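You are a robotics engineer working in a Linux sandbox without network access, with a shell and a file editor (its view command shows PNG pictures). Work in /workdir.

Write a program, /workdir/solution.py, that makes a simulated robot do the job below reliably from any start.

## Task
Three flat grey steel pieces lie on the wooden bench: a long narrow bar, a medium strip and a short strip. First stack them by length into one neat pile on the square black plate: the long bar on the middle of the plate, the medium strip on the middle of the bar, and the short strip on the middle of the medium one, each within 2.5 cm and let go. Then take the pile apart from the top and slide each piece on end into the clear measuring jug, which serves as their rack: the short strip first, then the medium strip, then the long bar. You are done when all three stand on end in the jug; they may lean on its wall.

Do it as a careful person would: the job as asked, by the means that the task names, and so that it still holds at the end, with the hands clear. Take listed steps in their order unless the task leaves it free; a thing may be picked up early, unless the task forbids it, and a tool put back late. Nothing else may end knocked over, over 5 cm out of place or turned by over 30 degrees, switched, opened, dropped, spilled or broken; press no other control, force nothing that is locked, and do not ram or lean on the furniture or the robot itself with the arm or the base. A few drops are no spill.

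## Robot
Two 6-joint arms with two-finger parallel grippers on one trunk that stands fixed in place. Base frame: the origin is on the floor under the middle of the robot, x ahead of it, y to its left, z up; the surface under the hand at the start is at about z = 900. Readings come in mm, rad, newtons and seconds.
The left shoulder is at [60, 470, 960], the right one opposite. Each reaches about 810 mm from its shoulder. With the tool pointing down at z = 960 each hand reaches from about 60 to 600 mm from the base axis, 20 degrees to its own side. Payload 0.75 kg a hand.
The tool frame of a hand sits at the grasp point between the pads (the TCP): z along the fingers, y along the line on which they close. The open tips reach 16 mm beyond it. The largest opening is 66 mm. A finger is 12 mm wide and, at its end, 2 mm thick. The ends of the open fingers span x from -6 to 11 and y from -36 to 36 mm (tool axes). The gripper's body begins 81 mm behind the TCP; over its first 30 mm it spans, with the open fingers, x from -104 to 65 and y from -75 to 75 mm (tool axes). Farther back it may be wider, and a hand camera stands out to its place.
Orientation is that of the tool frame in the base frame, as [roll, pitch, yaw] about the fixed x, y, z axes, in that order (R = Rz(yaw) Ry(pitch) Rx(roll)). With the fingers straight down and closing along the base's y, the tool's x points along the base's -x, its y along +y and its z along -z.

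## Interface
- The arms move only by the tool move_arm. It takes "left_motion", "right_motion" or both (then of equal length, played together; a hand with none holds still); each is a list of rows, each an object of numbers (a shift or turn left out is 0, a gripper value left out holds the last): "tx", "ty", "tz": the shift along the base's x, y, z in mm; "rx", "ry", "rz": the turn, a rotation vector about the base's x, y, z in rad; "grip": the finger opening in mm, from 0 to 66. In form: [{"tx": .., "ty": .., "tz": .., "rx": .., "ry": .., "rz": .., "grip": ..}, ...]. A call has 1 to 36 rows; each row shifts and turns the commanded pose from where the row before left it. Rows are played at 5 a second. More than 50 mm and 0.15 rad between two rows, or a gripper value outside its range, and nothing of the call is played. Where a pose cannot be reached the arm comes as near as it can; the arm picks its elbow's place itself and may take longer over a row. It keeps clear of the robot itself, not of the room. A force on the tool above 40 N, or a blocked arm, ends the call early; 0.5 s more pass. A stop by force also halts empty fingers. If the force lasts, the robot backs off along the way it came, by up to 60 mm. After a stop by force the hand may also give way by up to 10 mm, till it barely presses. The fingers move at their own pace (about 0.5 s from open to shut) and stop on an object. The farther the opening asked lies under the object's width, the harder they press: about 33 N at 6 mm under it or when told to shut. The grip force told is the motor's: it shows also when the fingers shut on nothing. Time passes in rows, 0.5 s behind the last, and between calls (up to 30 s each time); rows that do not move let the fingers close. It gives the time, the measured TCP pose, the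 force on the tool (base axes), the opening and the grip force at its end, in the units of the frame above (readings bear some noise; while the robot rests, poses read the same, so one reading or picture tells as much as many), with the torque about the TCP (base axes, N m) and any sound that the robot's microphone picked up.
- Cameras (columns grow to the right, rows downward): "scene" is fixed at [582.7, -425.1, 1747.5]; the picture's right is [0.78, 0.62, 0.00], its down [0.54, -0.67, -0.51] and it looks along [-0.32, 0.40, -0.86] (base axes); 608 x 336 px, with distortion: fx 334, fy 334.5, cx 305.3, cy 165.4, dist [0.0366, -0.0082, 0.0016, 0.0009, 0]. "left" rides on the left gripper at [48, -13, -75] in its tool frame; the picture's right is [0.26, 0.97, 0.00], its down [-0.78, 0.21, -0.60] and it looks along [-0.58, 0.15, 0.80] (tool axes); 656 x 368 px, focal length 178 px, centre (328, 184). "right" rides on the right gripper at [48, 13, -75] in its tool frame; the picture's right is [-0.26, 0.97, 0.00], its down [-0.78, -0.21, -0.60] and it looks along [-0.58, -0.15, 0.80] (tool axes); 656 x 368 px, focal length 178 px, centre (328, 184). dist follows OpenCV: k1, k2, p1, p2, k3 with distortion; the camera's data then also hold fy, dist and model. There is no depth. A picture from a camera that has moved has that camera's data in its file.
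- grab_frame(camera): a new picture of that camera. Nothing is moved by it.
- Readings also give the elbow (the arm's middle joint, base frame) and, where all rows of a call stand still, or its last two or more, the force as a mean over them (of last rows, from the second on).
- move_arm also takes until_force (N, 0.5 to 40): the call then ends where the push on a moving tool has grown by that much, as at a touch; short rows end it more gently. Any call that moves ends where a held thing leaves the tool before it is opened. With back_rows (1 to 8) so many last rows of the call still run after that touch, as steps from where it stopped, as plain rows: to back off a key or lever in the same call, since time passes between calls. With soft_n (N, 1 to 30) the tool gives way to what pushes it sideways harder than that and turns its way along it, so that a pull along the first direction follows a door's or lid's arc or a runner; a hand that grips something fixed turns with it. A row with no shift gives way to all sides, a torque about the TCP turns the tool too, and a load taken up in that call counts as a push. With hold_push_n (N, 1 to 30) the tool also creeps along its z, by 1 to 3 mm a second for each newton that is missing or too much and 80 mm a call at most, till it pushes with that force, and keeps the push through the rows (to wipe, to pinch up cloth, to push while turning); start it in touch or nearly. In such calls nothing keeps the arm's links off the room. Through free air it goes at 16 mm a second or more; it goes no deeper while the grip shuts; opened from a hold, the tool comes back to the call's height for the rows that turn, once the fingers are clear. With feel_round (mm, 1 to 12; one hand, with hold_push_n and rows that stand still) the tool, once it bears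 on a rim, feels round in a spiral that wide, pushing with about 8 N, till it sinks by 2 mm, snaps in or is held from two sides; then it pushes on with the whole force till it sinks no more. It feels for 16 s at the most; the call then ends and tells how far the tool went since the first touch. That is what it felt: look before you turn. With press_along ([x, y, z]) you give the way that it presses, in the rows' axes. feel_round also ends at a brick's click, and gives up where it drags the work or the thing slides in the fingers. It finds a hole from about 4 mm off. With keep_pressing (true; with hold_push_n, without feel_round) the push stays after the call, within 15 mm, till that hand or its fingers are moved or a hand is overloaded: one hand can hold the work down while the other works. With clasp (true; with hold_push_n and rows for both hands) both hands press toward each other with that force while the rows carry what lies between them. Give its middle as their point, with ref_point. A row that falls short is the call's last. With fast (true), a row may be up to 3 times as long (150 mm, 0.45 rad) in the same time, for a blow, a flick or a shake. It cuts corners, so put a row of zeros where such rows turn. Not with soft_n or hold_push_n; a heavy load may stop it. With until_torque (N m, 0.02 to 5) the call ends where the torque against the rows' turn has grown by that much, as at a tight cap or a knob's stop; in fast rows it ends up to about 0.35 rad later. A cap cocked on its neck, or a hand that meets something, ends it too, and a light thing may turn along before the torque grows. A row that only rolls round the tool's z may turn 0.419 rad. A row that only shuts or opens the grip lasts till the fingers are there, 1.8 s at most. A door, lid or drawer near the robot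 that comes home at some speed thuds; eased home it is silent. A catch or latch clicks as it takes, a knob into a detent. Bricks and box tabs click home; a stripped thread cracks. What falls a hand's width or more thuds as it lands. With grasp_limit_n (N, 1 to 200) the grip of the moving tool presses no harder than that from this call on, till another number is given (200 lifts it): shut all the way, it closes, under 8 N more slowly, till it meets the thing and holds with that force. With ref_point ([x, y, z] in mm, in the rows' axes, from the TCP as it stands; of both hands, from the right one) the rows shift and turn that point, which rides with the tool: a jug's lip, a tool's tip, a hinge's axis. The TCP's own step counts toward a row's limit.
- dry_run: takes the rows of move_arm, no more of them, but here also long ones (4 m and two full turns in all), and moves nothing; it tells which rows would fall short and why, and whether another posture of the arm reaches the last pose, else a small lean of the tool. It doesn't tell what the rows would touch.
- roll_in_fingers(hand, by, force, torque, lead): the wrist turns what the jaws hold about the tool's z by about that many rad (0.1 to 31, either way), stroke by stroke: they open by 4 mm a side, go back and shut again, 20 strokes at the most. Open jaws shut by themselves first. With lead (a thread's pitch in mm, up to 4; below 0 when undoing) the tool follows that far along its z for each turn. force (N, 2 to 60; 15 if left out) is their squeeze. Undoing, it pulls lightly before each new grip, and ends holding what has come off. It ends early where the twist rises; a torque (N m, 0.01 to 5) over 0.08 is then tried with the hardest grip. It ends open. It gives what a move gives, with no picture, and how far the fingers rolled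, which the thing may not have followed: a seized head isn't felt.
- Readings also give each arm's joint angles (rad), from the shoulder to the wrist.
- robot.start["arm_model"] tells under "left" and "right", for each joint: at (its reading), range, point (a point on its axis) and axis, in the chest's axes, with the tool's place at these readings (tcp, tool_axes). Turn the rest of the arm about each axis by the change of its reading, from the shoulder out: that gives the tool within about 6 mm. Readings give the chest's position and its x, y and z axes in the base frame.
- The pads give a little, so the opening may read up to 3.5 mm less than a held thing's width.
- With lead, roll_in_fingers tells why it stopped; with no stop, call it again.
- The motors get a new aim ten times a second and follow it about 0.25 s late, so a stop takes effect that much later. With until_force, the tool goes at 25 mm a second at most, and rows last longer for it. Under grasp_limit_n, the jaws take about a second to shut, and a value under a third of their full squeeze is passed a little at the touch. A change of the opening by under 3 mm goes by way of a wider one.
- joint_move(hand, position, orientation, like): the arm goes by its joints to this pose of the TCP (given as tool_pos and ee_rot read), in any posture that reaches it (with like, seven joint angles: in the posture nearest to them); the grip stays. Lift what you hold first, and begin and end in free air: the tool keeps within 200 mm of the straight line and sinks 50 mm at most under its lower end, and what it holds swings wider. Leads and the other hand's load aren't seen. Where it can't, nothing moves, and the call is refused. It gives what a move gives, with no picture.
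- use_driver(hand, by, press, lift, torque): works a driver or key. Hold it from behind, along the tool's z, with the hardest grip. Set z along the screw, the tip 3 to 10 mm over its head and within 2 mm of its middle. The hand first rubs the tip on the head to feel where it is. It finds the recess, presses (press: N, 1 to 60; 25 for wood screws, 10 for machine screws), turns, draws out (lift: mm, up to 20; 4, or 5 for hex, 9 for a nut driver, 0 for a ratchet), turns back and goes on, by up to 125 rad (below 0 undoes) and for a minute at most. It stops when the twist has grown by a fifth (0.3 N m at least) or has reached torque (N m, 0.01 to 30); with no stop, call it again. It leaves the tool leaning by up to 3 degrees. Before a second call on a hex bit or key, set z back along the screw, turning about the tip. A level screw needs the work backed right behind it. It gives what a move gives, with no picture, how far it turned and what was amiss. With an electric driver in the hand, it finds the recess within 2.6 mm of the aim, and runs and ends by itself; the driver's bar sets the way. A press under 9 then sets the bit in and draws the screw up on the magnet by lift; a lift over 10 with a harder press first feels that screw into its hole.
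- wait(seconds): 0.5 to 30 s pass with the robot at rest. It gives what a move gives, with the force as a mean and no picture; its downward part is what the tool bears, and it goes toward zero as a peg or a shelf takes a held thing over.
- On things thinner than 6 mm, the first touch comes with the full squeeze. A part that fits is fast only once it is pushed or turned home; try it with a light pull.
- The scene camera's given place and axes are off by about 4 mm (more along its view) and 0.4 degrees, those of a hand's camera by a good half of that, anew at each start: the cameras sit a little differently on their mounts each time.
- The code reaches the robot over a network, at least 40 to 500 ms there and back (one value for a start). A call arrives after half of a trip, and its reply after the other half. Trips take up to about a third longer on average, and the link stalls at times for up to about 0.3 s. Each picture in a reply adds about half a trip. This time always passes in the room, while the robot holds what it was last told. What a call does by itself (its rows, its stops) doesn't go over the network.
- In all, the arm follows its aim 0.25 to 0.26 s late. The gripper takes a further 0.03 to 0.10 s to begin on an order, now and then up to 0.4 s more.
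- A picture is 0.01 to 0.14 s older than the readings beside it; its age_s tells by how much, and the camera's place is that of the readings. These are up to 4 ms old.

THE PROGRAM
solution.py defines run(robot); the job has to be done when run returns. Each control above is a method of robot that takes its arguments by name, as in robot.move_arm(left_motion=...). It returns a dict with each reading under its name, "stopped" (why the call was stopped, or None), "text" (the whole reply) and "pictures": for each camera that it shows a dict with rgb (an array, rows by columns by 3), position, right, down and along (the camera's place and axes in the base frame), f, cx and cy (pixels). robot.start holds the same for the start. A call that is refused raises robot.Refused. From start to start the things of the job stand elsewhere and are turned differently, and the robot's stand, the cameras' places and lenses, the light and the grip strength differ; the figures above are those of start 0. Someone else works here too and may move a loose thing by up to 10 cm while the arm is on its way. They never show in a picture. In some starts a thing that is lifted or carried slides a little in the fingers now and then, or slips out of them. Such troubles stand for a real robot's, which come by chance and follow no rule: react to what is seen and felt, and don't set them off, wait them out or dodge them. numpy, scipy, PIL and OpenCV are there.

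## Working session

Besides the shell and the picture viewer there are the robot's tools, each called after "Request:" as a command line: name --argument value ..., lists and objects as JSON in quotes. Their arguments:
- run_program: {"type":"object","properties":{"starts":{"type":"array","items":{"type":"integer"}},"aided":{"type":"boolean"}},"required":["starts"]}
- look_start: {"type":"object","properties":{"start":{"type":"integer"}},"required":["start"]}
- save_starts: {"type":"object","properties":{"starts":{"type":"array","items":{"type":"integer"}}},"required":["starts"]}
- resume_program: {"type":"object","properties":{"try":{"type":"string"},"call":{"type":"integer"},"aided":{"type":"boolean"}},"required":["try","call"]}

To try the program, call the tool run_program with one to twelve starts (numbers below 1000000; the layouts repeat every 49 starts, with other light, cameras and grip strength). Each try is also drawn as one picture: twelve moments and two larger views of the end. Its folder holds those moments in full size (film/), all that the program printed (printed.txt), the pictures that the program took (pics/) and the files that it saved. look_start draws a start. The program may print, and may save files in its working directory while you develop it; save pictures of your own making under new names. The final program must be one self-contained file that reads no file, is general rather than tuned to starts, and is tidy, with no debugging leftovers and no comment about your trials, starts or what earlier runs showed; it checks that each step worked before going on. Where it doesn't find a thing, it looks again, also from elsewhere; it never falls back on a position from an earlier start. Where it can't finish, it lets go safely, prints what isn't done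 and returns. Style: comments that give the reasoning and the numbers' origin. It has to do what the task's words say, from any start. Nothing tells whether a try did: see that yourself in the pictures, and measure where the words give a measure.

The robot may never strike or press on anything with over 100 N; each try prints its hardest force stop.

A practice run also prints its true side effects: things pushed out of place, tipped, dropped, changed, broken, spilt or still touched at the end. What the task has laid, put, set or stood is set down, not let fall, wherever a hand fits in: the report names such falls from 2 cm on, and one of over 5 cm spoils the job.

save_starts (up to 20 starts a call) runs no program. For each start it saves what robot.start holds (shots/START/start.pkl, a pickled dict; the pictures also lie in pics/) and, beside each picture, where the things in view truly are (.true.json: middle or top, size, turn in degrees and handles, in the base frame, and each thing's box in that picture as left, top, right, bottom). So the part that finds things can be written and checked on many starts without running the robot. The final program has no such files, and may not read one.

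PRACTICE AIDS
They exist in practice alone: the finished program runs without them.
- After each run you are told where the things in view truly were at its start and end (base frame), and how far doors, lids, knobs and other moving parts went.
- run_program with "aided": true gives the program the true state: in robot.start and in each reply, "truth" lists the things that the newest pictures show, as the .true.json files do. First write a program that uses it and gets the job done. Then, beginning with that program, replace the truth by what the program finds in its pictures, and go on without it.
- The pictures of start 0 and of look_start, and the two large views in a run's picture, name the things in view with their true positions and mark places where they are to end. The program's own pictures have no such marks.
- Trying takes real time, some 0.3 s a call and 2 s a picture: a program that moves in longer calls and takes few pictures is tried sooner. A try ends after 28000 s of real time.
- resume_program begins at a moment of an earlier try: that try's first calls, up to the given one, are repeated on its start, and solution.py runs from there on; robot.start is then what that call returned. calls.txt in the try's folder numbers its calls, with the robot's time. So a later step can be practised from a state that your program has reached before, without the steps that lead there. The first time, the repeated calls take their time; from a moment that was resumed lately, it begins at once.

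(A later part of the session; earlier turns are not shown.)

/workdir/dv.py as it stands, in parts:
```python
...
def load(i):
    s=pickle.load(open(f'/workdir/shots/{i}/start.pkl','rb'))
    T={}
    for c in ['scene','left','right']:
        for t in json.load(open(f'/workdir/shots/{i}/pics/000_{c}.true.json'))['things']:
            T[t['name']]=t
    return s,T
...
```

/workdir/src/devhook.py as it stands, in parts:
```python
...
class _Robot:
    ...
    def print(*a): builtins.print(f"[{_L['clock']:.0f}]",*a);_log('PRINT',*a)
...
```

```bash
cd /workdir; export OMP_NUM_THREADS=1; cat t44.py; echo ------; cat t45.py; echo -----; cat t46.py; ls runs/046_start460 runs/046_start460/film; du -sh runs; df -h . | tail -1
```

```text
"""Close-ups of unaided runs: python t44.py 'runs/036*' -> dev/pile.png, dev/end.png"""
import sys,glob,json,os,re
import numpy as np,cv2
runs=sorted(glob.glob(sys.argv[1]))
piles,ends=[],[]
def gam(im,g=.6): return (255*(im/255.)**g).astype(np.uint8)
for r in runs:
    names=[os.path.basename(p)[:-5] for p in sorted(glob.glob(r+'/pics/*.json'))]
    num=[int(n[:3]) for n in names];J=[json.load(open(f'{r}/pics/{n}.json')) for n in names]
    # first look over the jug: a scene picture followed at once by a hand picture
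    k=next(i for i in range(8,len(names)-1) if 'scene' in names[i] and num[i+1]==num[i]+1 and 'scene' not in names[i+1])
    # the look after the short strip was let go comes before the longest run of calls without a picture (feel + descend)
    c=[i for i in range(max(k-7,0),k) if num[i+1]-num[i]>=17 and 'scene' not in names[i]][-1]
    row=[]
    for i in (c-1,c):
        while 'scene' in names[i]: i-=1
        im=gam(cv2.imread(f'{r}/pics/{names[i]}.png'))[:290,168:488].copy()
        cv2.putText(im,r[-3:]+' '+names[i],(3,14),0,.5,(0,255,255),1);row.append(im)
    piles.append(np.hstack(row))
    # the end: last scene picture round the jug, and the film's last moment
    j=J[-1];im=cv2.imread(f'{r}/pics/{names[-1]}.png')
    h=J[-2];p=np.array(h['position']);p=np.array([p[0],p[1],990.])
    R=np.array([j['right'],j['down'],j['along']]);l=R@(p-j['position']);u,v=(l[:2]/l[2]*j['f']+[j['cx'],j['cy']]).astype(int)
    pad=cv2.copyMakeBorder(im,80,80,80,80,0);a=cv2.resize(gam(pad[v+80-55:v+80+55,u+80-40:u+80+70]),(320,320),interpolation=cv2.INTER_CUBIC)
    cv2.putText(a,r[-3:],(3,14),0,.5,(0,255,255),1)
    f=gam(cv2.imread(sorted(glob.glob(r+'/film/*.png'))[-1]),.7);cv2.imwrite('dev/last_%s.png'%r[-3:],f)
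    ends.append(a)
def mont(t,n):
    t=t+[t[0]*0]*(-len(t)%n);return np.vstack([np.hstack(t[i:i+n]) for i in range(0,len(t),n)])
cv2.imwrite('dev/pile0.png',mont(piles[:6],2));cv2.imwrite('dev/pile1.png',mont(piles[6:] or piles,2));cv2.imwrite('dev/end.png',mont(ends,4))
------
"""End close-ups and pile offsets of unaided runs: python t45.py 'runs/036*' "{start:(plate x,y,yaw, bar end x,y)}" """
import sys,glob,json,os
exec(open('final.py').read())
runs=sorted(glob.glob(sys.argv[1]));info=eval(sys.argv[2]);ends=[]
def gam(im,g=.6): return (255*(im/255.)**g).astype(np.uint8)
def load(r,n):
    j=json.load(open(f'{r}/pics/{n}.json'));j['rgb']=cv2.imread(f'{r}/pics/{n}.png')[...,::-1];return j
for r in runs:
    px,py,pa,bx,by=info[int(r.split('start')[1])]
    names=[os.path.basename(p)[:-5] for p in sorted(glob.glob(r+'/pics/*.json'))];num=[int(n[:3]) for n in names]
    n=[n for n in names if 'scene' in n][-1];P=Picture('scene',load(r,n));u,v=P.pixels(P.told,np.array([bx,by,1000.])).astype(int)
    h=int(150*P.focal[0]/length(P.told[:3,3]-[bx,by,1000]))
    pad=cv2.copyMakeBorder(cv2.imread(f'{r}/pics/{n}.png'),200,200,200,200,0)
    a=cv2.resize(gam(pad[v+200-h:v+200+h,u+200-h:u+200+h],.7),(320,320),interpolation=cv2.INTER_CUBIC)
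    cv2.putText(a,r[-3:],(3,14),0,.5,(0,255,255),1);ends.append(a)
    # pile: free fit of the camera (6) and of the three pieces (9) to the edges, the plate being where it truly is
    k=next(i for i in range(8,len(names)-1) if 'scene' in names[i] and num[i+1]==num[i]+1 and 'scene' not in names[i+1])
    c=[i for i in range(max(k-7,0),k) if num[i+1]-num[i]>=17 and 'scene' not in names[i]][-1]
    side=names[c][4:];from dv import load as L0
    st=L0(0)[0];w=World({s:Arm(s,st) for s in('left','right')});pic=Picture(side,load(r,names[c]))
    w.readings={side:pic.told@np.linalg.inv(w.arms[side].mount)};yaw=yaw_and_tilt(w.readings[side])[0]
    w.put(PLATE,[px,py,pa*DEG],.3)
    for m in PIECES: w.put(m,[px,py,yaw],10.)
    for _ in range(3): w.prepare(pic);conf=w.refine(pic,w.align(pic))
    print(r[-3:],names[c],'offsets mm',[round(float(length((w.place(m)-w.place(UNDER[m]))[:2])),1) for m in PIECES],'edges found for',sorted(str(x)[:5] for x in conf if x))
t=ends+[ends[0]*0]*(-len(ends)%4);cv2.imwrite('dev/end.png',np.vstack([np.hstack(t[i:i+4]) for i in range(0,len(t),4)]))
-----
"""Each piece measured where it is on top; jug after the 1st and 2nd piece. python t46.py 'runs/036*' "{start:(plate x,y,yaw, bar end x,y)}" """
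import sys,glob,json,os
exec(open('final.py').read())
from dv import load as L0
st=L0(0)[0]
runs=sorted(glob.glob(sys.argv[1]));info=eval(sys.argv[2]);ends=[]
def gam(im,g=.6): return (255*(im/255.)**g).astype(np.uint8)
def load(r,n):
    j=json.load(open(f'{r}/pics/{n}.json'));j['rgb']=cv2.imread(f'{r}/pics/{n}.png')[...,::-1];return j
for r in runs:
    px,py,pa,bx,by=info[int(r.split('start')[1])]
    names=[os.path.basename(p)[:-5] for p in sorted(glob.glob(r+'/pics/*.json'))];num=[int(n[:3]) for n in names]
    ks=[i for i in range(8,len(names)-1) if 'scene' in names[i] and num[i+1]==num[i]+1 and 'scene' not in names[i+1]]
    chk=[i for i in range(ks[0],len(names)) if 'scene' in names[i] and i-2 in ks and num[i]-num[i-1]>15]
    c=[i for i in range(max(ks[0]-7,0),ks[0]) if num[i+1]-num[i]>=17 and 'scene' not in names[i]][-1]
    for i in chk[:2]:
        n=names[i];P=Picture('scene',load(r,n));u,v=P.pixels(P.told,np.array([bx,by,975.])).astype(int)
        h=int(105*P.focal[0]/length(P.told[:3,3]-[bx,by,1000]))
        pad=cv2.copyMakeBorder(cv2.imread(f'{r}/pics/{n}.png'),200,200,200,200,0)
        a=cv2.resize(gam(pad[v+200-h:v+200+h,u+200-h:u+200+h],.7),(212,212),interpolation=cv2.INTER_CUBIC)
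        cv2.putText(a,r[-3:]+' '+n[:3],(3,14),0,.5,(0,255,255),1);ends.append(a)
    at={};ok={}
    for top,i in ((BAR,chk[1]+1),(MEDIUM,chk[0]+1),(SHORT,c)):
        side=names[i][4:];w=World({s:Arm(s,st) for s in('left','right')});pic=Picture(side,load(r,names[i]))
        w.readings={side:pic.told@np.linalg.inv(w.arms[side].mount)};yaw=yaw_and_tilt(w.readings[side])[0]
        w.put(PLATE,[px,py,pa*DEG],.3)
        for m in PIECES[:PIECES.index(top)+1]: w.put(m,at.get(m,[px,py,yaw]),10. if m==top else 1.)
        for _ in range(3): w.prepare(pic);conf=w.refine(pic,w.align(pic))
        at[top]=w.place(top);ok[top]=top in conf and PLATE in conf
    at[PLATE]=np.array([px,py,0])
    print(r[-3:],'offsets mm (bar, medium, short)',[round(float(length((at[m]-at[UNDER[m]])[:2])),1) if ok[m] else 'not measured' for m in PIECES])
t=ends+[ends[0]*0]*(-len(ends)%6);cv2.imwrite('dev/end.png',np.vstack([np.hstack(t[i:i+6]) for i in range(0,len(t),6)]))
runs/046_start460:
calls.txt
film
film.png
pics
printed.txt
solution.py

runs/046_start460/film:
00_0s.png
01_19s.png
02_55s.png
03_77s.png
04_107s.png
05_134s.png
06_187s.png
07_220s.png
08_287s.png
09_338s.png
10_414s.png
11_428s.png
6.3G	runs
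/dev/vda        252G  8.9G   73G  11% /
```

View /workdir/runs/046_start463/film.png

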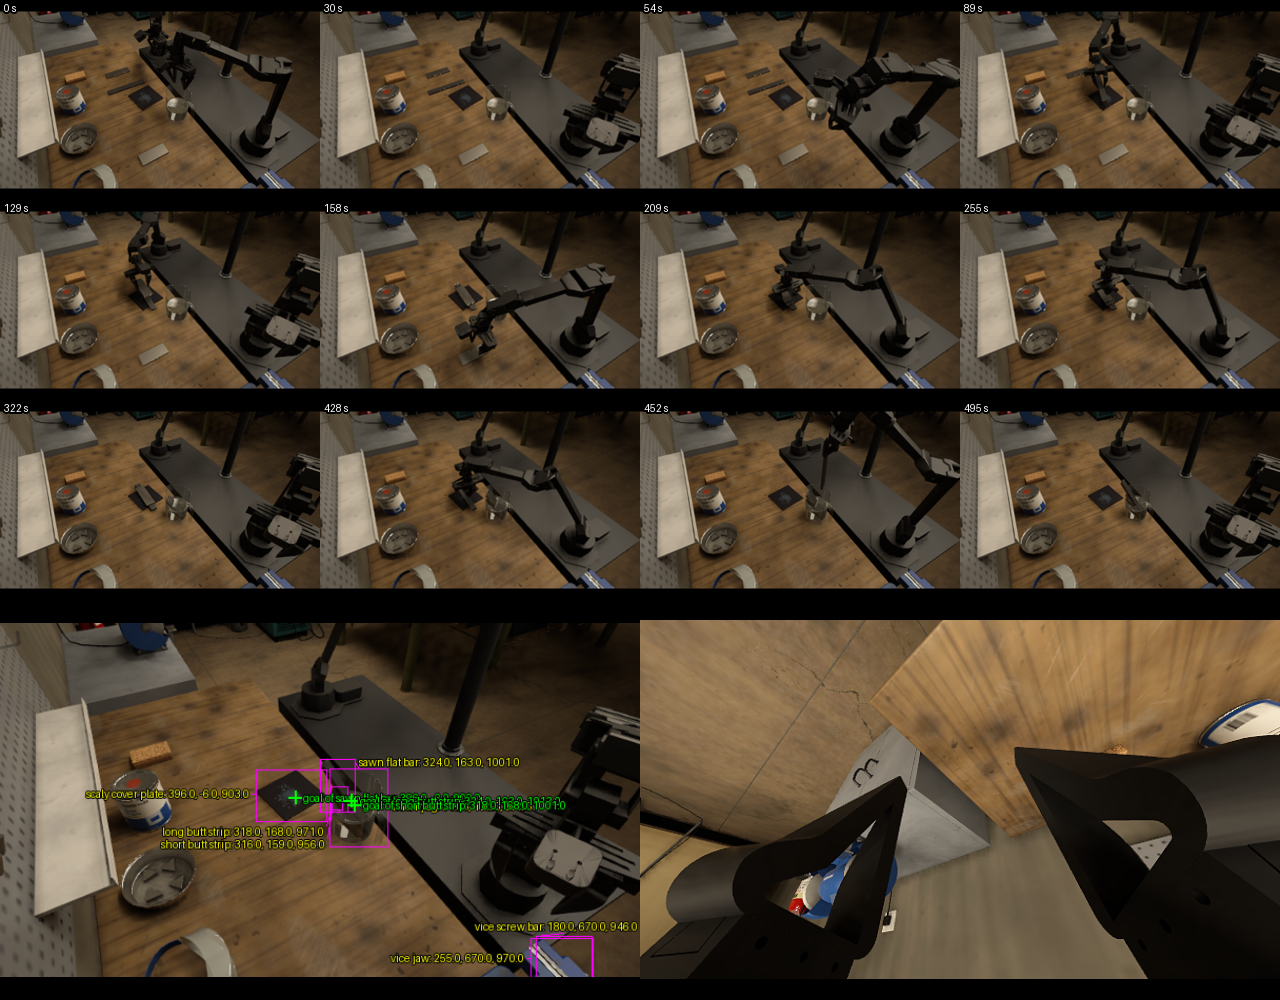

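```bash
cd /workdir; export OMP_NUM_THREADS=1; grep -h "^FOOT\b\|^FOOT," -r bak runs/*/solution.py 2>/dev/null | sort | uniq -c; for r in $(ls runs | sed 's/_start.*//' | sort -u); do f=$(ls -d runs/${r}_* | head -1); echo -n "$r: "; grep -h "^FOOT\b\|^FOOT,\|^LEAN\|^SLOT" $f/solution.py | head -2 | tr '\n' ' '; echo; done | awk 'NF>1' | uniq -f1; cat src/devhook.py; python - <<'E'
import pickle
L=pickle.load(open('runs/045_start445/log.pkl','rb'))
print(L.keys());print([t for t in L['calls'][-1][2]['truth'] if 'strip' in t['name'] or 'jug' in t['name']])
E
```

```text
     16 FOOT, PINCH = -12.0, 8.0
    150 FOOT, PINCHES = -12.0, (8.0, 18.0, 28.0)
013: FOOT, PINCH = -12.0, 8.0 
020: FOOT, PINCHES = -12.0, (8.0, 18.0, 28.0) 


# ---- practice logging (not part of the final file)
import pickle as _pk, time as _tm, traceback as _tb, copy as _cp
np.set_printoptions(precision=1, suppress=True, linewidth=220)
_TN={BAR:'sawn flat bar',MEDIUM:'long butt strip',SHORT:'short butt strip',PLATE:'scaly cover plate',JUG:'water jug'}
_L=dict(calls=[],looks=[],lines=[],T={},clock=0.,job=None)
def _log(*a): _L['lines'].append(f"[{len(_L['calls']):3d} {_L['clock']:5.0f}] "+' '.join(str(x) for x in a))
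def _tplace(n):
    t=_L['T'][_TN[n]];c=np.array(t['centre'],float);a=np.radians(t['yaw'])
    if n==JUG:c=c-14.5*heading(a)
    return np.array([c[0],c[1],a])
def _errs(w):
    return ' '.join((f'<{w.lying[n]*[1,1/DEG,1/DEG]} t{_L["T"][_TN[n]]["tilt"]} z{_L["T"][_TN[n]]["centre"][2]-SIZE[n][2]/2}>' if n in PIECES and (abs(w.lying[n][1:]).max()>.01 or _L['T'][_TN[n]]['tilt']>1) else '')+f"{n[:3]}{(lambda d:np.r_[d[:2],wrap(d[2],np.pi/(2 if n==PLATE else 1))/DEG*(n!=JUG)])(w.place(n)-_tplace(n))}" for n in w.lying if _TN[n] in _L['T'])
class _Robot:
    def __init__(s,r): 
        s._r=r;s.start=r.start;s.Refused=r.Refused;s._note(r.start)
        for c in('scene','left','right'):
            if c not in s.start.setdefault('pictures',{}): s.start['pictures'][c]=s.grab_frame(camera=c)['pictures'][c]
    def _note(s,rep):
        for t in rep.get('truth') or []: _L['T'][t['name']]=t
        _L['clock']=rep.get('clock',_L['clock'])
    def __getattr__(s,k):
        def f(**kw):
            rep=getattr(s._r,k)(**kw);s._note(rep)
            _L['calls'].append((k,kw,{a:b for a,b in rep.items() if a not in('pictures',)}))
            if rep.get('stopped'): _log('STOPPED',rep['stopped'][:90])
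            return rep
        return f
def _snap(w):
    c=_cp.copy(w);c.loads={k:_hd(v) for k,v in w.loads.items()};return _pk.loads(_pk.dumps({k:v for k,v in c.__dict__.items() if k not in('arms','album')}))
def _hd(h): return None if h is None else (h.name,float(h.swing),float(h.ahead),float(h.above))
_pi=Picture.__init__
def _pinit(s,source,data,opening=OPEN,held=None): _pi(s,source,data,opening,held);s.data=dict(data)
Picture.__init__=_pinit
_st,_rl,_ga,_rf=World.study,World.relocate,World.gauge,World.refine
def _study(w,pic,wanted):
    e=dict(kind='study',source=pic.source,data=pic.data,opening=pic.opening,held=_hd(pic.held),wanted=list(wanted),before=_snap(w),T=dict(_L['T']),call=len(_L['calls']));_L['looks'].append(e)
    _L['sc']=[];_L['found']={};t0=_tm.process_time();c0=w.camera(pic);seen=_st(w,pic,wanted);e['after']=_snap(w)
    _log(f"  look#{len(_L['looks'])-1}",pic.source,'cam',(w.camera(pic)-c0)[:3,3],'conf',','.join(sorted((n or 'f')[:3] for n in _L['found'])),' '.join(_L['sc']),'seen',','.join(sorted(n[:3] for n in seen)),_errs(w),'H%d'%w.handle_bearings().sum(),'%.1fs'%(_tm.process_time()-t0))
    return seen
def _relocate(w,pic,n):
    r=_rl(w,pic,n);d=w.place(n)-r[1];_L['sc'].append(f"{n[:3]}={r[0]:.2f}"+(f"/{length(d[:2]):.0f}" if n in w.lying else ''));return r
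def _refine(w,pic,st):
    f=_rf(w,pic,st);_L['found']=f;return f
def _gauge(w,pic,held):
    _L['looks'].append(dict(kind='gauge',source=pic.source,data=pic.data,opening=pic.opening,held=_hd(held),before=_snap(w),T=dict(_L['T']),call=len(_L['calls'])))
    h=_ga(w,pic,held);T=w.tool(pic);t=_L['T'].get(_TN[held.name]);g=h or held
    _log(f"  gauge#{len(_L['looks'])-1} {'ok' if h else 'FAILED'} tilt {yaw_and_tilt(T)[1]/DEG:.0f} swing {held.swing/DEG:.0f}->{g.swing/DEG:.1f} ahead {held.ahead:.0f}->{g.ahead:.1f} above {g.above:.1f}",*(('true hang',round(90-t['tilt'],1),'err',(T@g.frame)[:3,3]-t['centre']) if t else ()))
    return h
World.study,World.relocate,World.gauge,World.refine=_study,_relocate,_gauge,_refine
def _short(x):
    if isinstance(x,Hand): return x.side
    if isinstance(x,np.ndarray) and x.shape==(4,4): return f"{np.round(x[:3,3])} yt{np.round(np.array(yaw_and_tilt(x))/DEG)}"
    if callable(x) or isinstance(x,np.ndarray) and x.size>4: return ''
    if isinstance(x,float): return f'{x:.2f}'
    return str(x)
def _wrap(cls,name,after=None):
    f=getattr(cls,name)
    def g(s,*a,**k):
        if after is None: _log(name,getattr(s,'side',''),*map(_short,a))
        r=f(s,*a,**k)
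        if after: _log(after(s,a,r))
        return r
    setattr(cls,name,g)
for _n in('pick','put','stand_up','lay_down','slide_in','check_rack','drag','take_stock','let_go','free_hands'): _wrap(Job,_n)
def _true(s):
    t=s.held and _L['T'].get(_TN[s.held.name]);return f" held err {(s.pose@s.held.frame)[:3,3]-t['centre']} tilt {t['tilt']} z {t['foot_top_z']}" if t else ''
_wrap(Hand,'travel',lambda s,a,r:f"  travel {s.side} {_short(a[0])} off {(s.pose-a[0])[:3,3]} room {s.planner.room(s.side,s.pose,s.width,s.held):.0f} el {s.angles[2]/DEG:.0f}"+_true(s))
_wrap(Hand,'lower',lambda s,a,r:f"  lower -> {r if r is None else round(r,1)} off {(s.pose-a[0](0.))[:3,3]} el {s.angles[2]/DEG:.0f}"+_true(s))
_wrap(Hand,'grip',lambda s,a,r:f"  grip {a} -> {s.width}"+_true(s))
_wrap(Planner,'relay',lambda s,a,r:f"  relay? {a[0]} {[_short(x) for x in r[:4]]}")
_wrap(World,'search_heap',lambda s,a,r:f"  heap {a[0]} {r[0]:.2f}/{len(s.album)}"+(f" {r[1]*[1,1,1/DEG]} {r[2]*[1,1/DEG,1/DEG]}" if r[0]>-99 else ''))
_wrap(World,'untangle',lambda s,a,r:f"  untangle {r} {_errs(s)}")
_wrap(Job,'choose_racking',lambda s,a,r:f"racking {r[0]} {r[1]/DEG:.0f}")
_run=run
def run(robot):
    import builtins
    global print
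    def print(*a): builtins.print(f"[{_L['clock']:.0f}]",*a);_log('PRINT',*a)
    t0=_tm.process_time()
    try: _run(_Robot(robot))
    except Exception: print(_tb.format_exc())
    finally:
        if _L['T']: builtins.print('END',*[(n[:3],_L['T'][_TN[n]]['tilt'],_L['T'][_TN[n]]['foot_top_z'][0],int(length((np.array(_L['T'][_TN[n]]['centre'])-_tplace(JUG))[:2]))) for n in PIECES])
        builtins.print('calls',len(_L['calls']),'looks',len(_L['looks']),'cpu %.0f'%(_tm.process_time()-t0))
        open('log.txt','w').write('\n'.join(_L['lines'])+'\n')
        _pk.dump(dict(start={k:v for k,v in robot.start.items()},calls=_L['calls'],looks=_L['looks']),open('log.pkl','wb'))
dict_keys(['start', 'calls', 'looks'])
[{'name': 'long butt strip', 'centre': [364.0, 314.0, 969.0], 'size': [150.0, 50.0, 8.0], 'yaw': 151.0, 'tilt': 124, 'foot_top_z': [904.0, 1033.0]}, {'name': 'short butt strip', 'centre': [375.0, 312.0, 955.0], 'size': [120.0, 50.0, 8.0], 'yaw': -52.0, 'tilt': 126, 'foot_top_z': [904.0, 1006.0]}, {'name': 'jug', 'top': [359.0, 315.0, 904.0], 'size': [72.0, 72.0], 'yaw': 163.0}, {'name': 'water jug', 'centre': [345.0, 320.0, 972.0], 'size': [173.0, 120.0, 145.0], 'yaw': 163.0, 'tilt': 0, 'foot_top_z': [900.0, 1045.0], 'handles': [[268.0, 343.0, 980.0]]}]
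```

```bash
cd /workdir; export OMP_NUM_THREADS=1; grep -h "^END" runs/04[0-5]*/printed.txt | python -c "
import sys,numpy as np
R=[eval(l[4:].replace(') (','),(')) for l in sys.stdin]
a=np.array([[x[1] for x in r] for r in R]);a=np.abs(a-90)
print(len(a));
for k,n in enumerate(('bar','med','short')): print(n,np.percentile(a[:,k],[0,10,50,90,100]), np.sort(a[:,k])[-8:])
"
cat > t67.py <<'E'
"""lean history in the jug"""
import sys,pickle,glob,numpy as np
N=['short butt strip','long butt strip','sawn flat bar'];LEN=[120,150,220]
for r in sorted(sum([glob.glob(a) for a in sys.argv[1:] if a[0]!='-'],[])):
    L=pickle.load(open(r+'/log.pkl','rb'));T={};last=None
    print(r)
    for k,(kind,kw,rep) in enumerate(L['calls']):
        for t in rep.get('truth') or []: T[t['name']]=t
        if not all(x in T for x in N+['water jug']): continue
        j=T['water jug'];a=np.radians(j['yaw']);ax=np.array(j['centre'][:2])-14.5*np.array([np.cos(a),np.sin(a)])
        s=[]
        for n in N:
            t=T[n];d=np.array(t['centre'][:2])-ax
            if np.hypot(*d)<70 and t['foot_top_z'][0]<1040 and t['centre'][2]>935: s.append((n[:3],abs(t['tilt']-90),int(t['foot_top_z'][0]),int(np.hypot(*d))))
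        w=round(min(rep.get('left_gripper_width',66),rep.get('right_gripper_width',66)))
        if s and (last is None or len(s)!=len(last[0]) or max(abs(a[1]-b[1]) for a,b in zip(s,last[0]))>=2 or abs(w-last[1])>3 and kind!='grab_frame'):
            print('  ',k,kind[:4],w,s);last=(s,w if kind!='grab_frame' else last[1] if last else w)
E
python t67.py runs/045_start445 runs/045_start448 runs/045_start450 | cut -c1-150
```

```text
60
bar [30. 31. 33. 90. 90.] [90 90 90 90 90 90 90 90]
med [30.  31.  33.5 90.  90. ] [90 90 90 90 90 90 90 90]
short [33. 33. 36. 90. 90.] [90 90 90 90 90 90 90 90]
runs/045_start445
   289 move 49 [('sho', 2, 1037, 12)]
   292 move 49 [('sho', 4, 1008, 8)]
   304 move 50 [('sho', 6, 904, 5)]
   308 move 56 [('sho', 42, 904, 5)]
   312 move 66 [('sho', 42, 904, 5)]
   321 move 6 [('sho', 42, 904, 5)]
   331 move 66 [('sho', 42, 904, 5)]
   339 move 50 [('sho', 42, 904, 5)]
   355 move 50 [('sho', 42, 904, 5), ('lon', 2, 1034, 11)]
   358 move 50 [('sho', 42, 904, 5), ('lon', 4, 1005, 9)]
   363 move 50 [('sho', 42, 904, 4), ('lon', 6, 950, 7)]
   364 move 50 [('sho', 42, 904, 4), ('lon', 10, 942, 9)]
   365 move 50 [('sho', 42, 904, 4), ('lon', 14, 933, 10)]
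   366 move 50 [('sho', 42, 904, 4), ('lon', 17, 924, 13)]
   367 move 50 [('sho', 42, 904, 5), ('lon', 20, 922, 12)]
   369 move 50 [('sho', 40, 904, 11), ('lon', 17, 913, 14)]
   370 move 50 [('sho', 37, 904, 14), ('lon', 17, 904, 14)]
   371 move 50 [('sho', 37, 904, 14), ('lon', 19, 904, 12)]
   376 move 50 [('sho', 37, 904, 14), ('lon', 17, 904, 14)]
   378 move 56 [('sho', 37, 904, 14), ('lon', 34, 904, 6)]
   382 move 66 [('sho', 37, 904, 14), ('lon', 34, 904, 6)]
   391 move 7 [('sho', 36, 904, 16), ('lon', 34, 904, 6)]
   401 move 46 [('sho', 36, 904, 16), ('lon', 34, 904, 6)]
   411 move 30 [('sho', 36, 904, 16), ('lon', 34, 904, 6)]
   427 move 30 [('sho', 36, 904, 16), ('lon', 34, 904, 6), ('saw', 1, 1038, 10)]
   431 move 30 [('sho', 36, 904, 16), ('lon', 34, 904, 6), ('saw', 3, 998, 9)]
   436 move 30 [('sho', 37, 904, 15), ('lon', 35, 904, 6), ('saw', 6, 950, 5)]
   437 move 30 [('sho', 37, 904, 15), ('lon', 35, 904, 6), ('saw', 9, 941, 7)]
   438 move 30 [('sho', 37, 904, 15), ('lon', 35, 904, 6), ('saw', 11, 931, 9)]
   439 move 30 [('sho', 37, 904, 15), ('lon', 34, 904, 6), ('saw', 13, 923, 10)]
   440 move 30 [('sho', 37, 904, 16), ('lon', 34, 904, 6), ('saw', 16, 916, 10)]
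   448 move 50 [('sho', 36, 904, 16), ('lon', 34, 904, 5), ('saw', 34, 912, 20)]
   452 move 65 [('sho', 36, 904, 16), ('lon', 34, 904, 5), ('saw', 34, 912, 20)]
runs/045_start448
   296 move 49 [('sho', 3, 1035, 11)]
   299 move 49 [('sho', 5, 1005, 9)]
   303 move 49 [('sho', 7, 966, 7)]
   305 move 49 [('sho', 9, 946, 5)]
   308 move 50 [('sho', 11, 916, 3)]
   314 move 50 [('sho', 13, 904, 1)]
   317 move 55 [('sho', 43, 904, 3)]
   321 move 65 [('sho', 43, 904, 3)]
   330 move 6 [('sho', 43, 904, 3)]
   339 move 65 [('sho', 43, 904, 3)]
   347 move 50 [('sho', 43, 904, 3)]
   362 move 50 [('sho', 43, 904, 3), ('lon', 2, 1038, 13)]
   365 move 50 [('sho', 43, 904, 3), ('lon', 4, 1007, 10)]
   368 move 50 [('sho', 43, 904, 3), ('lon', 6, 977, 8)]
   372 move 50 [('sho', 43, 904, 3), ('lon', 9, 938, 6)]
   373 move 50 [('sho', 43, 904, 3), ('lon', 13, 930, 8)]
   374 move 50 [('sho', 43, 904, 3), ('lon', 17, 922, 10)]
   375 move 50 [('sho', 43, 904, 3), ('lon', 20, 916, 11)]
   383 move 56 [('sho', 40, 904, 6), ('lon', 36, 907, 9)]
   387 move 65 [('sho', 40, 904, 6), ('lon', 36, 907, 9)]
   397 move 6 [('sho', 40, 904, 6), ('lon', 36, 907, 9)]
   407 move 46 [('sho', 40, 904, 6), ('lon', 36, 907, 9)]
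   416 move 30 [('sho', 40, 904, 6), ('lon', 36, 907, 9)]
   433 move 29 [('sho', 40, 904, 6), ('lon', 36, 907, 9), ('saw', 6, 1033, 28)]
   435 move 29 [('sho', 40, 904, 6), ('lon', 36, 907, 9), ('saw', 3, 1012, 25)]
   438 move 29 [('sho', 40, 904, 6), ('lon', 36, 907, 9), ('saw', 0, 983, 19)]
   440 move 29 [('sho', 40, 904, 6), ('lon', 36, 907, 9), ('saw', 2, 963, 15)]
   442 move 29 [('sho', 40, 904, 6), ('lon', 36, 907, 9), ('saw', 5, 944, 13)]
   443 move 29 [('sho', 40, 904, 6), ('lon', 36, 907, 9), ('saw', 9, 934, 15)]
   444 move 29 [('sho', 40, 904, 6), ('lon', 36, 907, 9), ('saw', 11, 927, 15)]
   445 move 29 [('sho', 38, 904, 8), ('lon', 36, 904, 8), ('saw', 14, 919, 13)]
   451 move 50 [('sho', 38, 904, 8), ('lon', 35, 904, 8), ('saw', 35, 915, 21)]
   455 move 65 [('sho', 38, 904, 8), ('lon', 35, 904, 8), ('saw', 35, 915, 21)]
runs/045_start450
   220 move 50 [('sho', 4, 1032, 20)]
   221 move 50 [('sho', 2, 1023, 18)]
   223 move 50 [('sho', 0, 1004, 15)]
   224 move 50 [('sho', 2, 994, 15)]
   226 move 50 [('sho', 4, 974, 12)]
   227 move 50 [('sho', 6, 961, 12)]
   229 move 50 [('sho', 8, 945, 8)]
   231 move 50 [('sho', 11, 925, 7)]
   233 move 50 [('sho', 13, 908, 5)]
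   239 move 56 [('sho', 42, 904, 2)]
   243 move 66 [('sho', 42, 904, 2)]
   253 move 6 [('sho', 42, 904, 2)]
   262 move 66 [('sho', 42, 904, 2)]
   269 move 50 [('sho', 42, 904, 2)]
   288 move 50 [('sho', 42, 904, 2), ('lon', 14, 1039, 32)]
   289 move 50 [('sho', 42, 904, 2), ('lon', 12, 1028, 31)]
   290 move 50 [('sho', 42, 904, 2), ('lon', 10, 1019, 27)]
   292 move 50 [('sho', 42, 904, 2), ('lon', 7, 999, 25)]
   293 move 50 [('sho', 42, 904, 2), ('lon', 5, 990, 20)]
   295 move 50 [('sho', 42, 904, 2), ('lon', 2, 971, 15)]
   296 move 50 [('sho', 43, 904, 3), ('lon', 0, 961, 14)]
   297 move 50 [('sho', 43, 904, 3), ('lon', 2, 946, 12)]
   298 move 50 [('sho', 42, 904, 3), ('lon', 5, 938, 13)]
   299 move 50 [('sho', 42, 904, 3), ('lon', 10, 929, 14)]
   300 move 50 [('sho', 42, 904, 3), ('lon', 16, 921, 15)]
   301 move 50 [('sho', 42, 904, 3), ('lon', 19, 918, 13)]
   305 move 50 [('sho', 42, 904, 3), ('lon', 16, 918, 16)]
   307 move 55 [('sho', 42, 904, 5), ('lon', 34, 914, 4)]
   311 move 66 [('sho', 42, 904, 5), ('lon', 34, 914, 4)]
   321 move 6 [('sho', 42, 904, 5), ('lon', 34, 914, 4)]
   330 move 46 [('sho', 42, 904, 5), ('lon', 34, 914, 4)]
   337 move 30 [('sho', 42, 904, 5), ('lon', 34, 914, 4)]
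   358 move 30 [('sho', 42, 904, 5), ('lon', 34, 914, 4), ('saw', 14, 1035, 41)]
   360 move 30 [('sho', 42, 904, 5), ('lon', 34, 914, 4), ('saw', 11, 1015, 37)]
   361 move 30 [('sho', 42, 904, 5), ('lon', 34, 914, 4), ('saw', 9, 1006, 32)]
   363 move 30 [('sho', 42, 904, 5), ('lon', 34, 914, 4), ('saw', 6, 986, 26)]
   365 move 30 [('sho', 41, 904, 5), ('lon', 34, 914, 4), ('saw', 3, 968, 20)]
   366 move 30 [('sho', 41, 904, 5), ('lon', 34, 914, 5), ('saw', 1, 959, 19)]
   367 move 30 [('sho', 41, 904, 5), ('lon', 34, 914, 5), ('saw', 3, 950, 18)]
   368 move 30 [('sho', 41, 904, 5), ('lon', 34, 914, 5), ('saw', 7, 941, 17)]
   369 move 30 [('sho', 41, 904, 5), ('lon', 34, 914, 5), ('saw', 10, 932, 16)]
   370 move 30 [('sho', 41, 904, 5), ('lon', 34, 914, 5), ('saw', 13, 926, 15)]
   371 move 30 [('sho', 41, 904, 5), ('lon', 34, 914, 5), ('saw', 15, 925, 12)]
   372 move 30 [('sho', 38, 904, 8), ('lon', 34, 907, 5), ('saw', 14, 918, 13)]
   373 move 30 [('sho', 36, 904, 10), ('lon', 33, 904, 6), ('saw', 15, 914, 10)]
   375 move 30 [('sho', 34, 904, 11), ('lon', 32, 904, 7), ('saw', 16, 908, 10)]
   384 move 50 [('sho', 33, 904, 11), ('lon', 31, 904, 8), ('saw', 31, 904, 16)]
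   388 move 66 [('sho', 33, 904, 11), ('lon', 31, 904, 8), ('saw', 31, 904, 16)]
```

```bash
cd /workdir; ls runs | head -40 | tr '\n' ' '; echo; ls keep bak; for r in runs/00* runs/01[0-2]*; do echo "== $r $(wc -l < $r/solution.py) lines; printed $(wc -l < $r/printed.txt)"; grep -n -i "lean\|foot" $r/solution.py | head -5 | cut -c1-170; done 2>/dev/null | head -90
```

```text
004_start0 005_start8 006_start8 007_start8 008_start0 008_start13 008_start27 008_start4 009_start13 010_start13 011_start0 011_start13 012_start0 013_start0 013_start13 013_start17 013_start5 017_start0 017_start17 017_start32 017_start6 018_start1 018_start17 018_start41 018_start6 019_start0 019_start41 020_start17 020_start36 020_start38 020_start41 021_start17 022_start17 023_start17 024_start17 025_start17 026_start17 027_start17 028_start100 028_start107 
bak:
c10
c11a
c11b
c12a
c12b
c4
c5
c6
c7
c8
c9
old_solution.py
src_ctx2

keep:
037_start392
037_start401
== runs/004_start0 85 lines; printed 81
== runs/005_start8 107 lines; printed 60
== runs/006_start8 96 lines; printed 58
50:        t=s.T[n];print('   ',n[:5],t['centre'],'yaw',t.get('yaw'),'tilt',t.get('tilt'),t.get('foot_top_z'))
== runs/007_start8 103 lines; printed 44
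50:        t=s.T[n];print('   ',n[:5],t['centre'],'yaw',t.get('yaw'),'tilt',t.get('tilt'),t.get('foot_top_z'))
== runs/008_start0 83 lines; printed 0
50:        t=s.T[n];print('   ',n[:5],t['centre'],'yaw',t.get('yaw'),'tilt',t.get('tilt'),t.get('foot_top_z'))
== runs/008_start13 83 lines; printed 0
50:        t=s.T[n];print('   ',n[:5],t['centre'],'yaw',t.get('yaw'),'tilt',t.get('tilt'),t.get('foot_top_z'))
== runs/008_start27 83 lines; printed 0
50:        t=s.T[n];print('   ',n[:5],t['centre'],'yaw',t.get('yaw'),'tilt',t.get('tilt'),t.get('foot_top_z'))
== runs/008_start4 83 lines; printed 0
50:        t=s.T[n];print('   ',n[:5],t['centre'],'yaw',t.get('yaw'),'tilt',t.get('tilt'),t.get('foot_top_z'))
== runs/009_start13 102 lines; printed 39
50:        t=s.T[n];print('   ',n[:5],t['centre'],'yaw',t.get('yaw'),'tilt',t.get('tilt'),t.get('foot_top_z'))
67:    print(f"{tag:10s} c_tool={c} dist={np.hypot(d[0],d[2]):.1f} beta={np.degrees(np.arctan2(-d[0],d[2])):.1f} tilt={t['tilt']} z={t['foot_top_z']} w={x.last[h+'_grippe
98:        if x.T[name]['foot_top_z'][0]<905.5:break
== runs/010_start13 1867 lines; printed 11
31:FOOT_RADIUS, RIM_RADIUS, WALL, HANDLE_REACH, SPOUT_REACH = 50.5, 60.0, 2.5, 101.0, 72.0
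219:    def foot(self):
371:    return FOOT_RADIUS + (RIM_RADIUS - FOOT_RADIUS) * (z - BENCH) / (JUG_RIM - BENCH)
384:    top, foot = ring(jug_radius(WATER_LEVEL) - 2, WATER_LEVEL, count), ring(FOOT_RADIUS, BENCH + 2, count)
387:    return np.where(((shadow - foot) * out).sum(-1, keepdims=True) > 0, top, foot), out
== runs/011_start0 1900 lines; printed 4
31:FOOT_RADIUS, RIM_RADIUS, WALL, HANDLE_REACH, SPOUT_REACH = 50.5, 60.0, 2.5, 101.0, 72.0
223:    def foot(self):
375:    return FOOT_RADIUS + (RIM_RADIUS - FOOT_RADIUS) * (z - BENCH) / (JUG_RIM - BENCH)
388:    top, foot = ring(jug_radius(WATER_LEVEL) - 2, WATER_LEVEL, count), ring(FOOT_RADIUS, BENCH + 2, count)
391:    return np.where(((shadow - foot) * out).sum(-1, keepdims=True) > 0, top, foot), out
== runs/011_start13 1900 lines; printed 5
31:FOOT_RADIUS, RIM_RADIUS, WALL, HANDLE_REACH, SPOUT_REACH = 50.5, 60.0, 2.5, 101.0, 72.0
223:    def foot(self):
375:    return FOOT_RADIUS + (RIM_RADIUS - FOOT_RADIUS) * (z - BENCH) / (JUG_RIM - BENCH)
388:    top, foot = ring(jug_radius(WATER_LEVEL) - 2, WATER_LEVEL, count), ring(FOOT_RADIUS, BENCH + 2, count)
391:    return np.where(((shadow - foot) * out).sum(-1, keepdims=True) > 0, top, foot), out
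== runs/012_start0 10 lines; printed 10
5:            if t['name'] in('short butt strip','water jug'): print(r.get('clock'),t['name'],t['centre'],t['yaw'],t.get('tilt'),t.get('foot_top_z'),end=' | ')
```

```bash
cd /workdir; cat runs/012_start0/printed.txt | cut -c1-200; cat runs/011*/printed.txt; grep -n -i -B2 -A3 "SLOT\|^LEAN\|STATION" runs/011_start0/solution.py | cut -c1-170 | head -70; python t67.py 'runs/011*' 'runs/010*' | cut -c1-130
```

```text
None short butt strip [359.0, 60.0, 962.0] -120.0 108 [904.0, 1021.0] | None water jug [350.0, 60.0, 972.0] -136.0 0 [900.0, 1045.0] | 
None short butt strip [364.0, 71.0, 951.0] -112.0 132 [904.0, 999.0] | None water jug [351.0, 58.0, 972.0] -136.0 0 [900.0, 1045.0] | 
None short butt strip [364.0, 71.0, 951.0] -112.0 132 [904.0, 999.0] | None water jug [351.0, 58.0, 972.0] -136.0 0 [900.0, 1045.0] | 
None short butt strip [364.0, 71.0, 951.0] -112.0 132 [904.0, 999.0] | None water jug [351.0, 58.0, 972.0] -136.0 0 [900.0, 1045.0] | 
None short butt strip [364.0, 71.0, 951.0] -112.0 132 [904.0, 999.0] | None water jug [351.0, 58.0, 972.0] -136.0 0 [900.0, 1045.0] | 
None short butt strip [364.0, 71.0, 951.0] -112.0 132 [904.0, 999.0] | None water jug [351.0, 58.0, 972.0] -136.0 0 [900.0, 1045.0] | 
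None short butt strip [364.0, 71.0, 951.0] -112.0 132 [904.0, 999.0] | None water jug [351.0, 58.0, 972.0] -136.0 0 [900.0, 1045.0] | 
None short butt strip [364.0, 71.0, 951.0] -112.0 132 [904.0, 999.0] | None water jug [351.0, 58.0, 972.0] -136.0 0 [900.0, 1045.0] | 
None short butt strip [364.0, 71.0, 951.0] -112.0 132 [904.0, 999.0] | None water jug [351.0, 58.0, 972.0] -136.0 0 [900.0, 1045.0] | 
None short butt strip [364.0, 71.0, 951.0] -112.0 132 [904.0, 999.0] | None water jug [351.0, 58.0, 972.0] -136.0 0 [900.0, 1045.0] | 
[243] Trying again: the left arm was stopped: stopped in row 1 (left hand): the force on the tool passed its limit at 40 N (the readings are from after the stop); the commanded pose is now the measured one.
[385] Trying again: the right arm was stopped: stopped in row 4 (right hand): the force on the tool passed its limit at 40 N (the readings are from after the stop); the commanded pose is now the measured one.
[794] Done: the pile was built, and all three pieces stand in the jug.
calls 564 looks 47 cpu 60
[84] Trying again: the long bar does not lie as it did.
[258] Trying again: the left arm was stopped: stopped in row 3 (left hand): the force on the tool passed its limit at 40 N (the readings are from after the stop); the commanded pose is now the measured one.
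[261] Trying again: the left arm was stopped: stopped in row 4 (left hand): the force on the tool passed its limit at 40 N (the readings are from after the stop); the commanded pose is now the measured one.
[594] Done: the pile was built, and all three pieces stand in the jug.
calls 454 looks 44 cpu 56
407-        spreads.update({name: [1.0] * 3 for name in THINGS})
408-        ends = np.cumsum([len(s) for s in spreads.values()])
409:        self.slot = {key: np.arange(end - len(s), end) for (key, s), end in zip(spreads.items(), ends)}
410-        self.spread = np.concatenate(list(spreads.values()))
411-        self.state, self.covariance = np.zeros(len(self.spread)), np.diag(self.spread ** 2)
412-        self.lying = {}      # known things, each after those it lies on: its height and slopes
--
419-    def true_pose(self, side, reading, state=None):
420-        state, arm = self.state if state is None else state, self.arms[side]
421:        T = arm.tool(arm.joints(reading) + state[self.slot[side, "joints"]])
422:        return nudged(shifted(T, state[self.slot[side, "shift"]]), state[self.slot[side, "rest"]])
423-
424-    def joints(self, side, T):
425-        """The joint readings at which the hand truly is at the poses T."""
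426:        T = shifted(nudged(T, -self.state[self.slot[side, "rest"]]), -self.state[self.slot[side, "shift"]])
427:        return self.arms[side].joints(T) - self.state[self.slot[side, "joints"]]
428-
429-    def camera(self, picture, state=None):
430-        state, side = self.state if state is None else state, picture.source
431-        if side == "scene":
432:            return nudged(picture.told, state[self.slot[side]])
433-        mount = self.arms[side].mount
434-        return (self.true_pose(side, picture.told @ np.linalg.inv(mount), state)
435:                @ nudged(mount, state[self.slot[side, "mount"]]))
436-
437-    def tool(self, picture, state=None):
438-        side = picture.source
--
441-    def place(self, name):
442-        """A thing's x, y and yaw."""
443:        return self.state[self.slot[name]].copy()
444-
445-    def frame(self, name, state=None):
446:        x, y, yaw = (self.state if state is None else state)[self.slot[name]]
447-        if name == JUG:
448-            return pose(np.eye(3), [x, y, 0])
449-        return self.lying_frame(name, (x, y, yaw), self.lying[name])
--
486-    def put(self, name, place, spread=6.0):
487-        """Forget where a thing was, and take it to be at `place` within `spread`."""
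488:        slot = self.slot[name]
489:        self.state[slot] = place
490:        self.covariance[slot] = self.covariance[:, slot] = 0
491:        self.covariance[slot, slot] = np.square([spread, spread, spread / 100])
492-        self.lying[name] = None if name == JUG else self.resting(name, place)
493-
494-    def lying_on(self, name):
--
568-        base = middles(state)
569-        rates = np.zeros(base.shape + state.shape)
570:        for key, slot in self.slot.items():
571-            if key in sources or key[0] in sources:
572:                for i in slot:
573-                    rates[..., i] = (middles(state + 1e-4 * (np.arange(len(state)) == i)) - base) / 1e-4
574-        return rates
575-
--
583-            self.looked_from[side] = picture.told
584-            moved = length(picture.told[:3, 3] - last[:3, 3]) + 200 * length((picture.told - last)[:3, :3].ravel())
585:            kept, slot = np.exp(-(moved + 5) / 400), self.slot[side, "rest"]
586:            self.state[slot] *= kept
587:            self.covariance[slot] *= kept
588:            self.covariance[:, slot] *= kept
589:            self.covariance[slot, slot] += (1 - kept ** 2) * self.spread[slot] ** 2
590-        x, y = grid(np.arange(310, 700, 8), np.arange(-450, 450, 8))
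591-        points = np.stack([x, y, 0 * x + BENCH], -1)
592-        pixels = picture.pixels(self.camera(picture), points)Traceback (most recent call last):
  File "/workdir/t67.py", line 5, in <module>
    L=pickle.load(open(r+'/log.pkl','rb'));T={};last=None
                  ~~~~^^^^^^^^^^^^^^^^^^^
FileNotFoundError: [Errno 2] No such file or directory: 'runs/010_start13/log.pkl'
```

```bash
cd /workdir; cat runs/012_start0/solution.py; head -3 runs/012_start0/calls.txt; tail -12 runs/012_start0/calls.txt | cut -c1-150; grep -n -A22 "def in_jug" runs/011_start0/solution.py | cut -c1-150; grep -n -B3 -A2 "^FEET\|^PINCH\|^STAND\|^RACK" runs/011_start0/solution.py | cut -c1-150; python t67.py 'runs/011*' | cut -c1-130 | grep -v " 49 \| 50 \| 30 "
```

```text
import numpy as np
def run(robot):
    def show(r):
        for t in r.get('truth') or []:
            if t['name'] in('short butt strip','water jug'): print(r.get('clock'),t['name'],t['centre'],t['yaw'],t.get('tilt'),t.get('foot_top_z'),end=' | ')
        print()
    show(robot.grab_frame(camera='right'))
    robot.move_arm(right_motion=[{'grip':56}])
    for i in range(6): show(robot.grab_frame(camera='right'))
    for i in range(3): robot.wait(seconds=3);show(robot.grab_frame(camera='right'))
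1 2.3 s move_arm
2 7.0 s move_arm
3 8.3 s move_arm
383 548.5 s grab_frame
384 549.0 s grab_frame
385 549.6 s grab_frame
386 550.1 s grab_frame
387 550.6 s grab_frame
388 551.2 s grab_frame
389 555.2 s wait
390 555.6 s grab_frame
391 559.6 s wait
392 560.0 s grab_frame
393 564.0 s wait
394 564.4 s grab_frame
1131:    def in_jug(self, held, yaw, height, entry_lean):
1132-        """Poses that have a hanging piece's foot at these heights on its way into the jug."""
1133-        foot, lean = RACK[held.name]
1134-        part = np.clip((np.asarray(height) - JUG_FLOOR) / (JUG_RIM + 25 - JUG_FLOOR), 0, 1)
1135-        points = (self.world.frame(JUG)[:3, 3] + heading(yaw) * (foot + (-8 - foot) * part)[..., None]
1136-                  + UP * np.asarray(height)[..., None])
1137-        return hand_pose(points, yaw, held.swing - lean - (entry_lean - lean) * part, held.foot)
1138-
1139-    def slide_in(self, side, held, yaw):
1140-        """The cost of sliding a hanging piece into the jug, and the lean at which it enters.
1141-
1142-        Far from the shoulder the hand cannot get high enough over the jug, so the foot goes first.
1143-        """
1144-        lean = RACK[held.name][1]
1145-        entries = np.arange(min(lean, 0), -41 * DEG, -8 * DEG)
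1146-        T = self.in_jug(held, np.asarray(yaw)[..., None, None], np.linspace(JUG_FLOOR, JUG_RIM + 30, 5), entries[:, None])
1147-        cost = self.cost(side, T, SIZE[held.name][1] + 6, held, hollow=True, room=12).max(-1) + (lean - entries) * 25
1148-        return cost.min(-1), entries[np.argmin(cost, -1)]
1149-
1150-    def best_swing(self, side, name, yaw):
1151-        """The swing at which a piece goes into the jug best, and the cost of that."""
1152-        swings = np.arange(20, 66, 5) * DEG
1153-        cost = np.array([self.slide_in(side, Held(name, s, -self.end_offset(name), 0.0), yaw)[0] + s * 20 for s in swings])
896-HANG = 15 * DEG  # how far short of the vertical the pads' friction leaves a piece that hangs
897-# Where a piece's foot goes, from the jug's axis away from the hand, and how far it leans that way.
898-# The strips lean on the far wall, one before the other; the bar gets the near wall to itself.
899:RACK = {SHORT: (0.0, 7.5 * DEG), MEDIUM: (-16.0, 12 * DEG), BAR: (-32.0, -5.5 * DEG)}
900-# The gripper's rail, the housing ahead of it, and the camera behind.
901-HAND_BODY = np.concatenate([block((-25, 25), (-75, 75), (-81, -115), (2, 7, 2)),
runs/011_start0
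   380 move 56 [('sho', 41, 904, 9)]
   392 move 65 [('sho', 42, 904, 6)]
   398 move 7 [('sho', 42, 904, 6)]
   408 move 65 [('sho', 42, 904, 6)]
   460 move 56 [('sho', 39, 904, 12), ('lon', 35, 904, 7)]
   473 move 65 [('sho', 39, 904, 12), ('lon', 35, 904, 7)]
   480 move 5 [('sho', 39, 904, 12), ('lon', 35, 904, 7)]
   491 move 46 [('sho', 39, 904, 12), ('lon', 35, 904, 7)]
   559 move 65 [('sho', 34, 904, 17), ('lon', 32, 904, 9), ('saw', 4, 904, 47)]
runs/011_start13
   260 move 56 [('sho', 43, 904, 3)]
   273 move 66 [('sho', 43, 904, 3)]
   279 move 6 [('sho', 43, 904, 3)]
   290 move 66 [('sho', 43, 904, 3)]
   341 move 56 [('sho', 41, 904, 5), ('lon', 35, 912, 6)]
   346 move 66 [('sho', 41, 904, 5), ('lon', 35, 912, 6)]
   354 move 5 [('sho', 41, 904, 5), ('lon', 35, 912, 6)]
   364 move 46 [('sho', 41, 904, 5), ('lon', 35, 912, 6)]
   449 move 66 [('sho', 37, 904, 9), ('lon', 34, 904, 8), ('saw', 34, 912, 20)]
```

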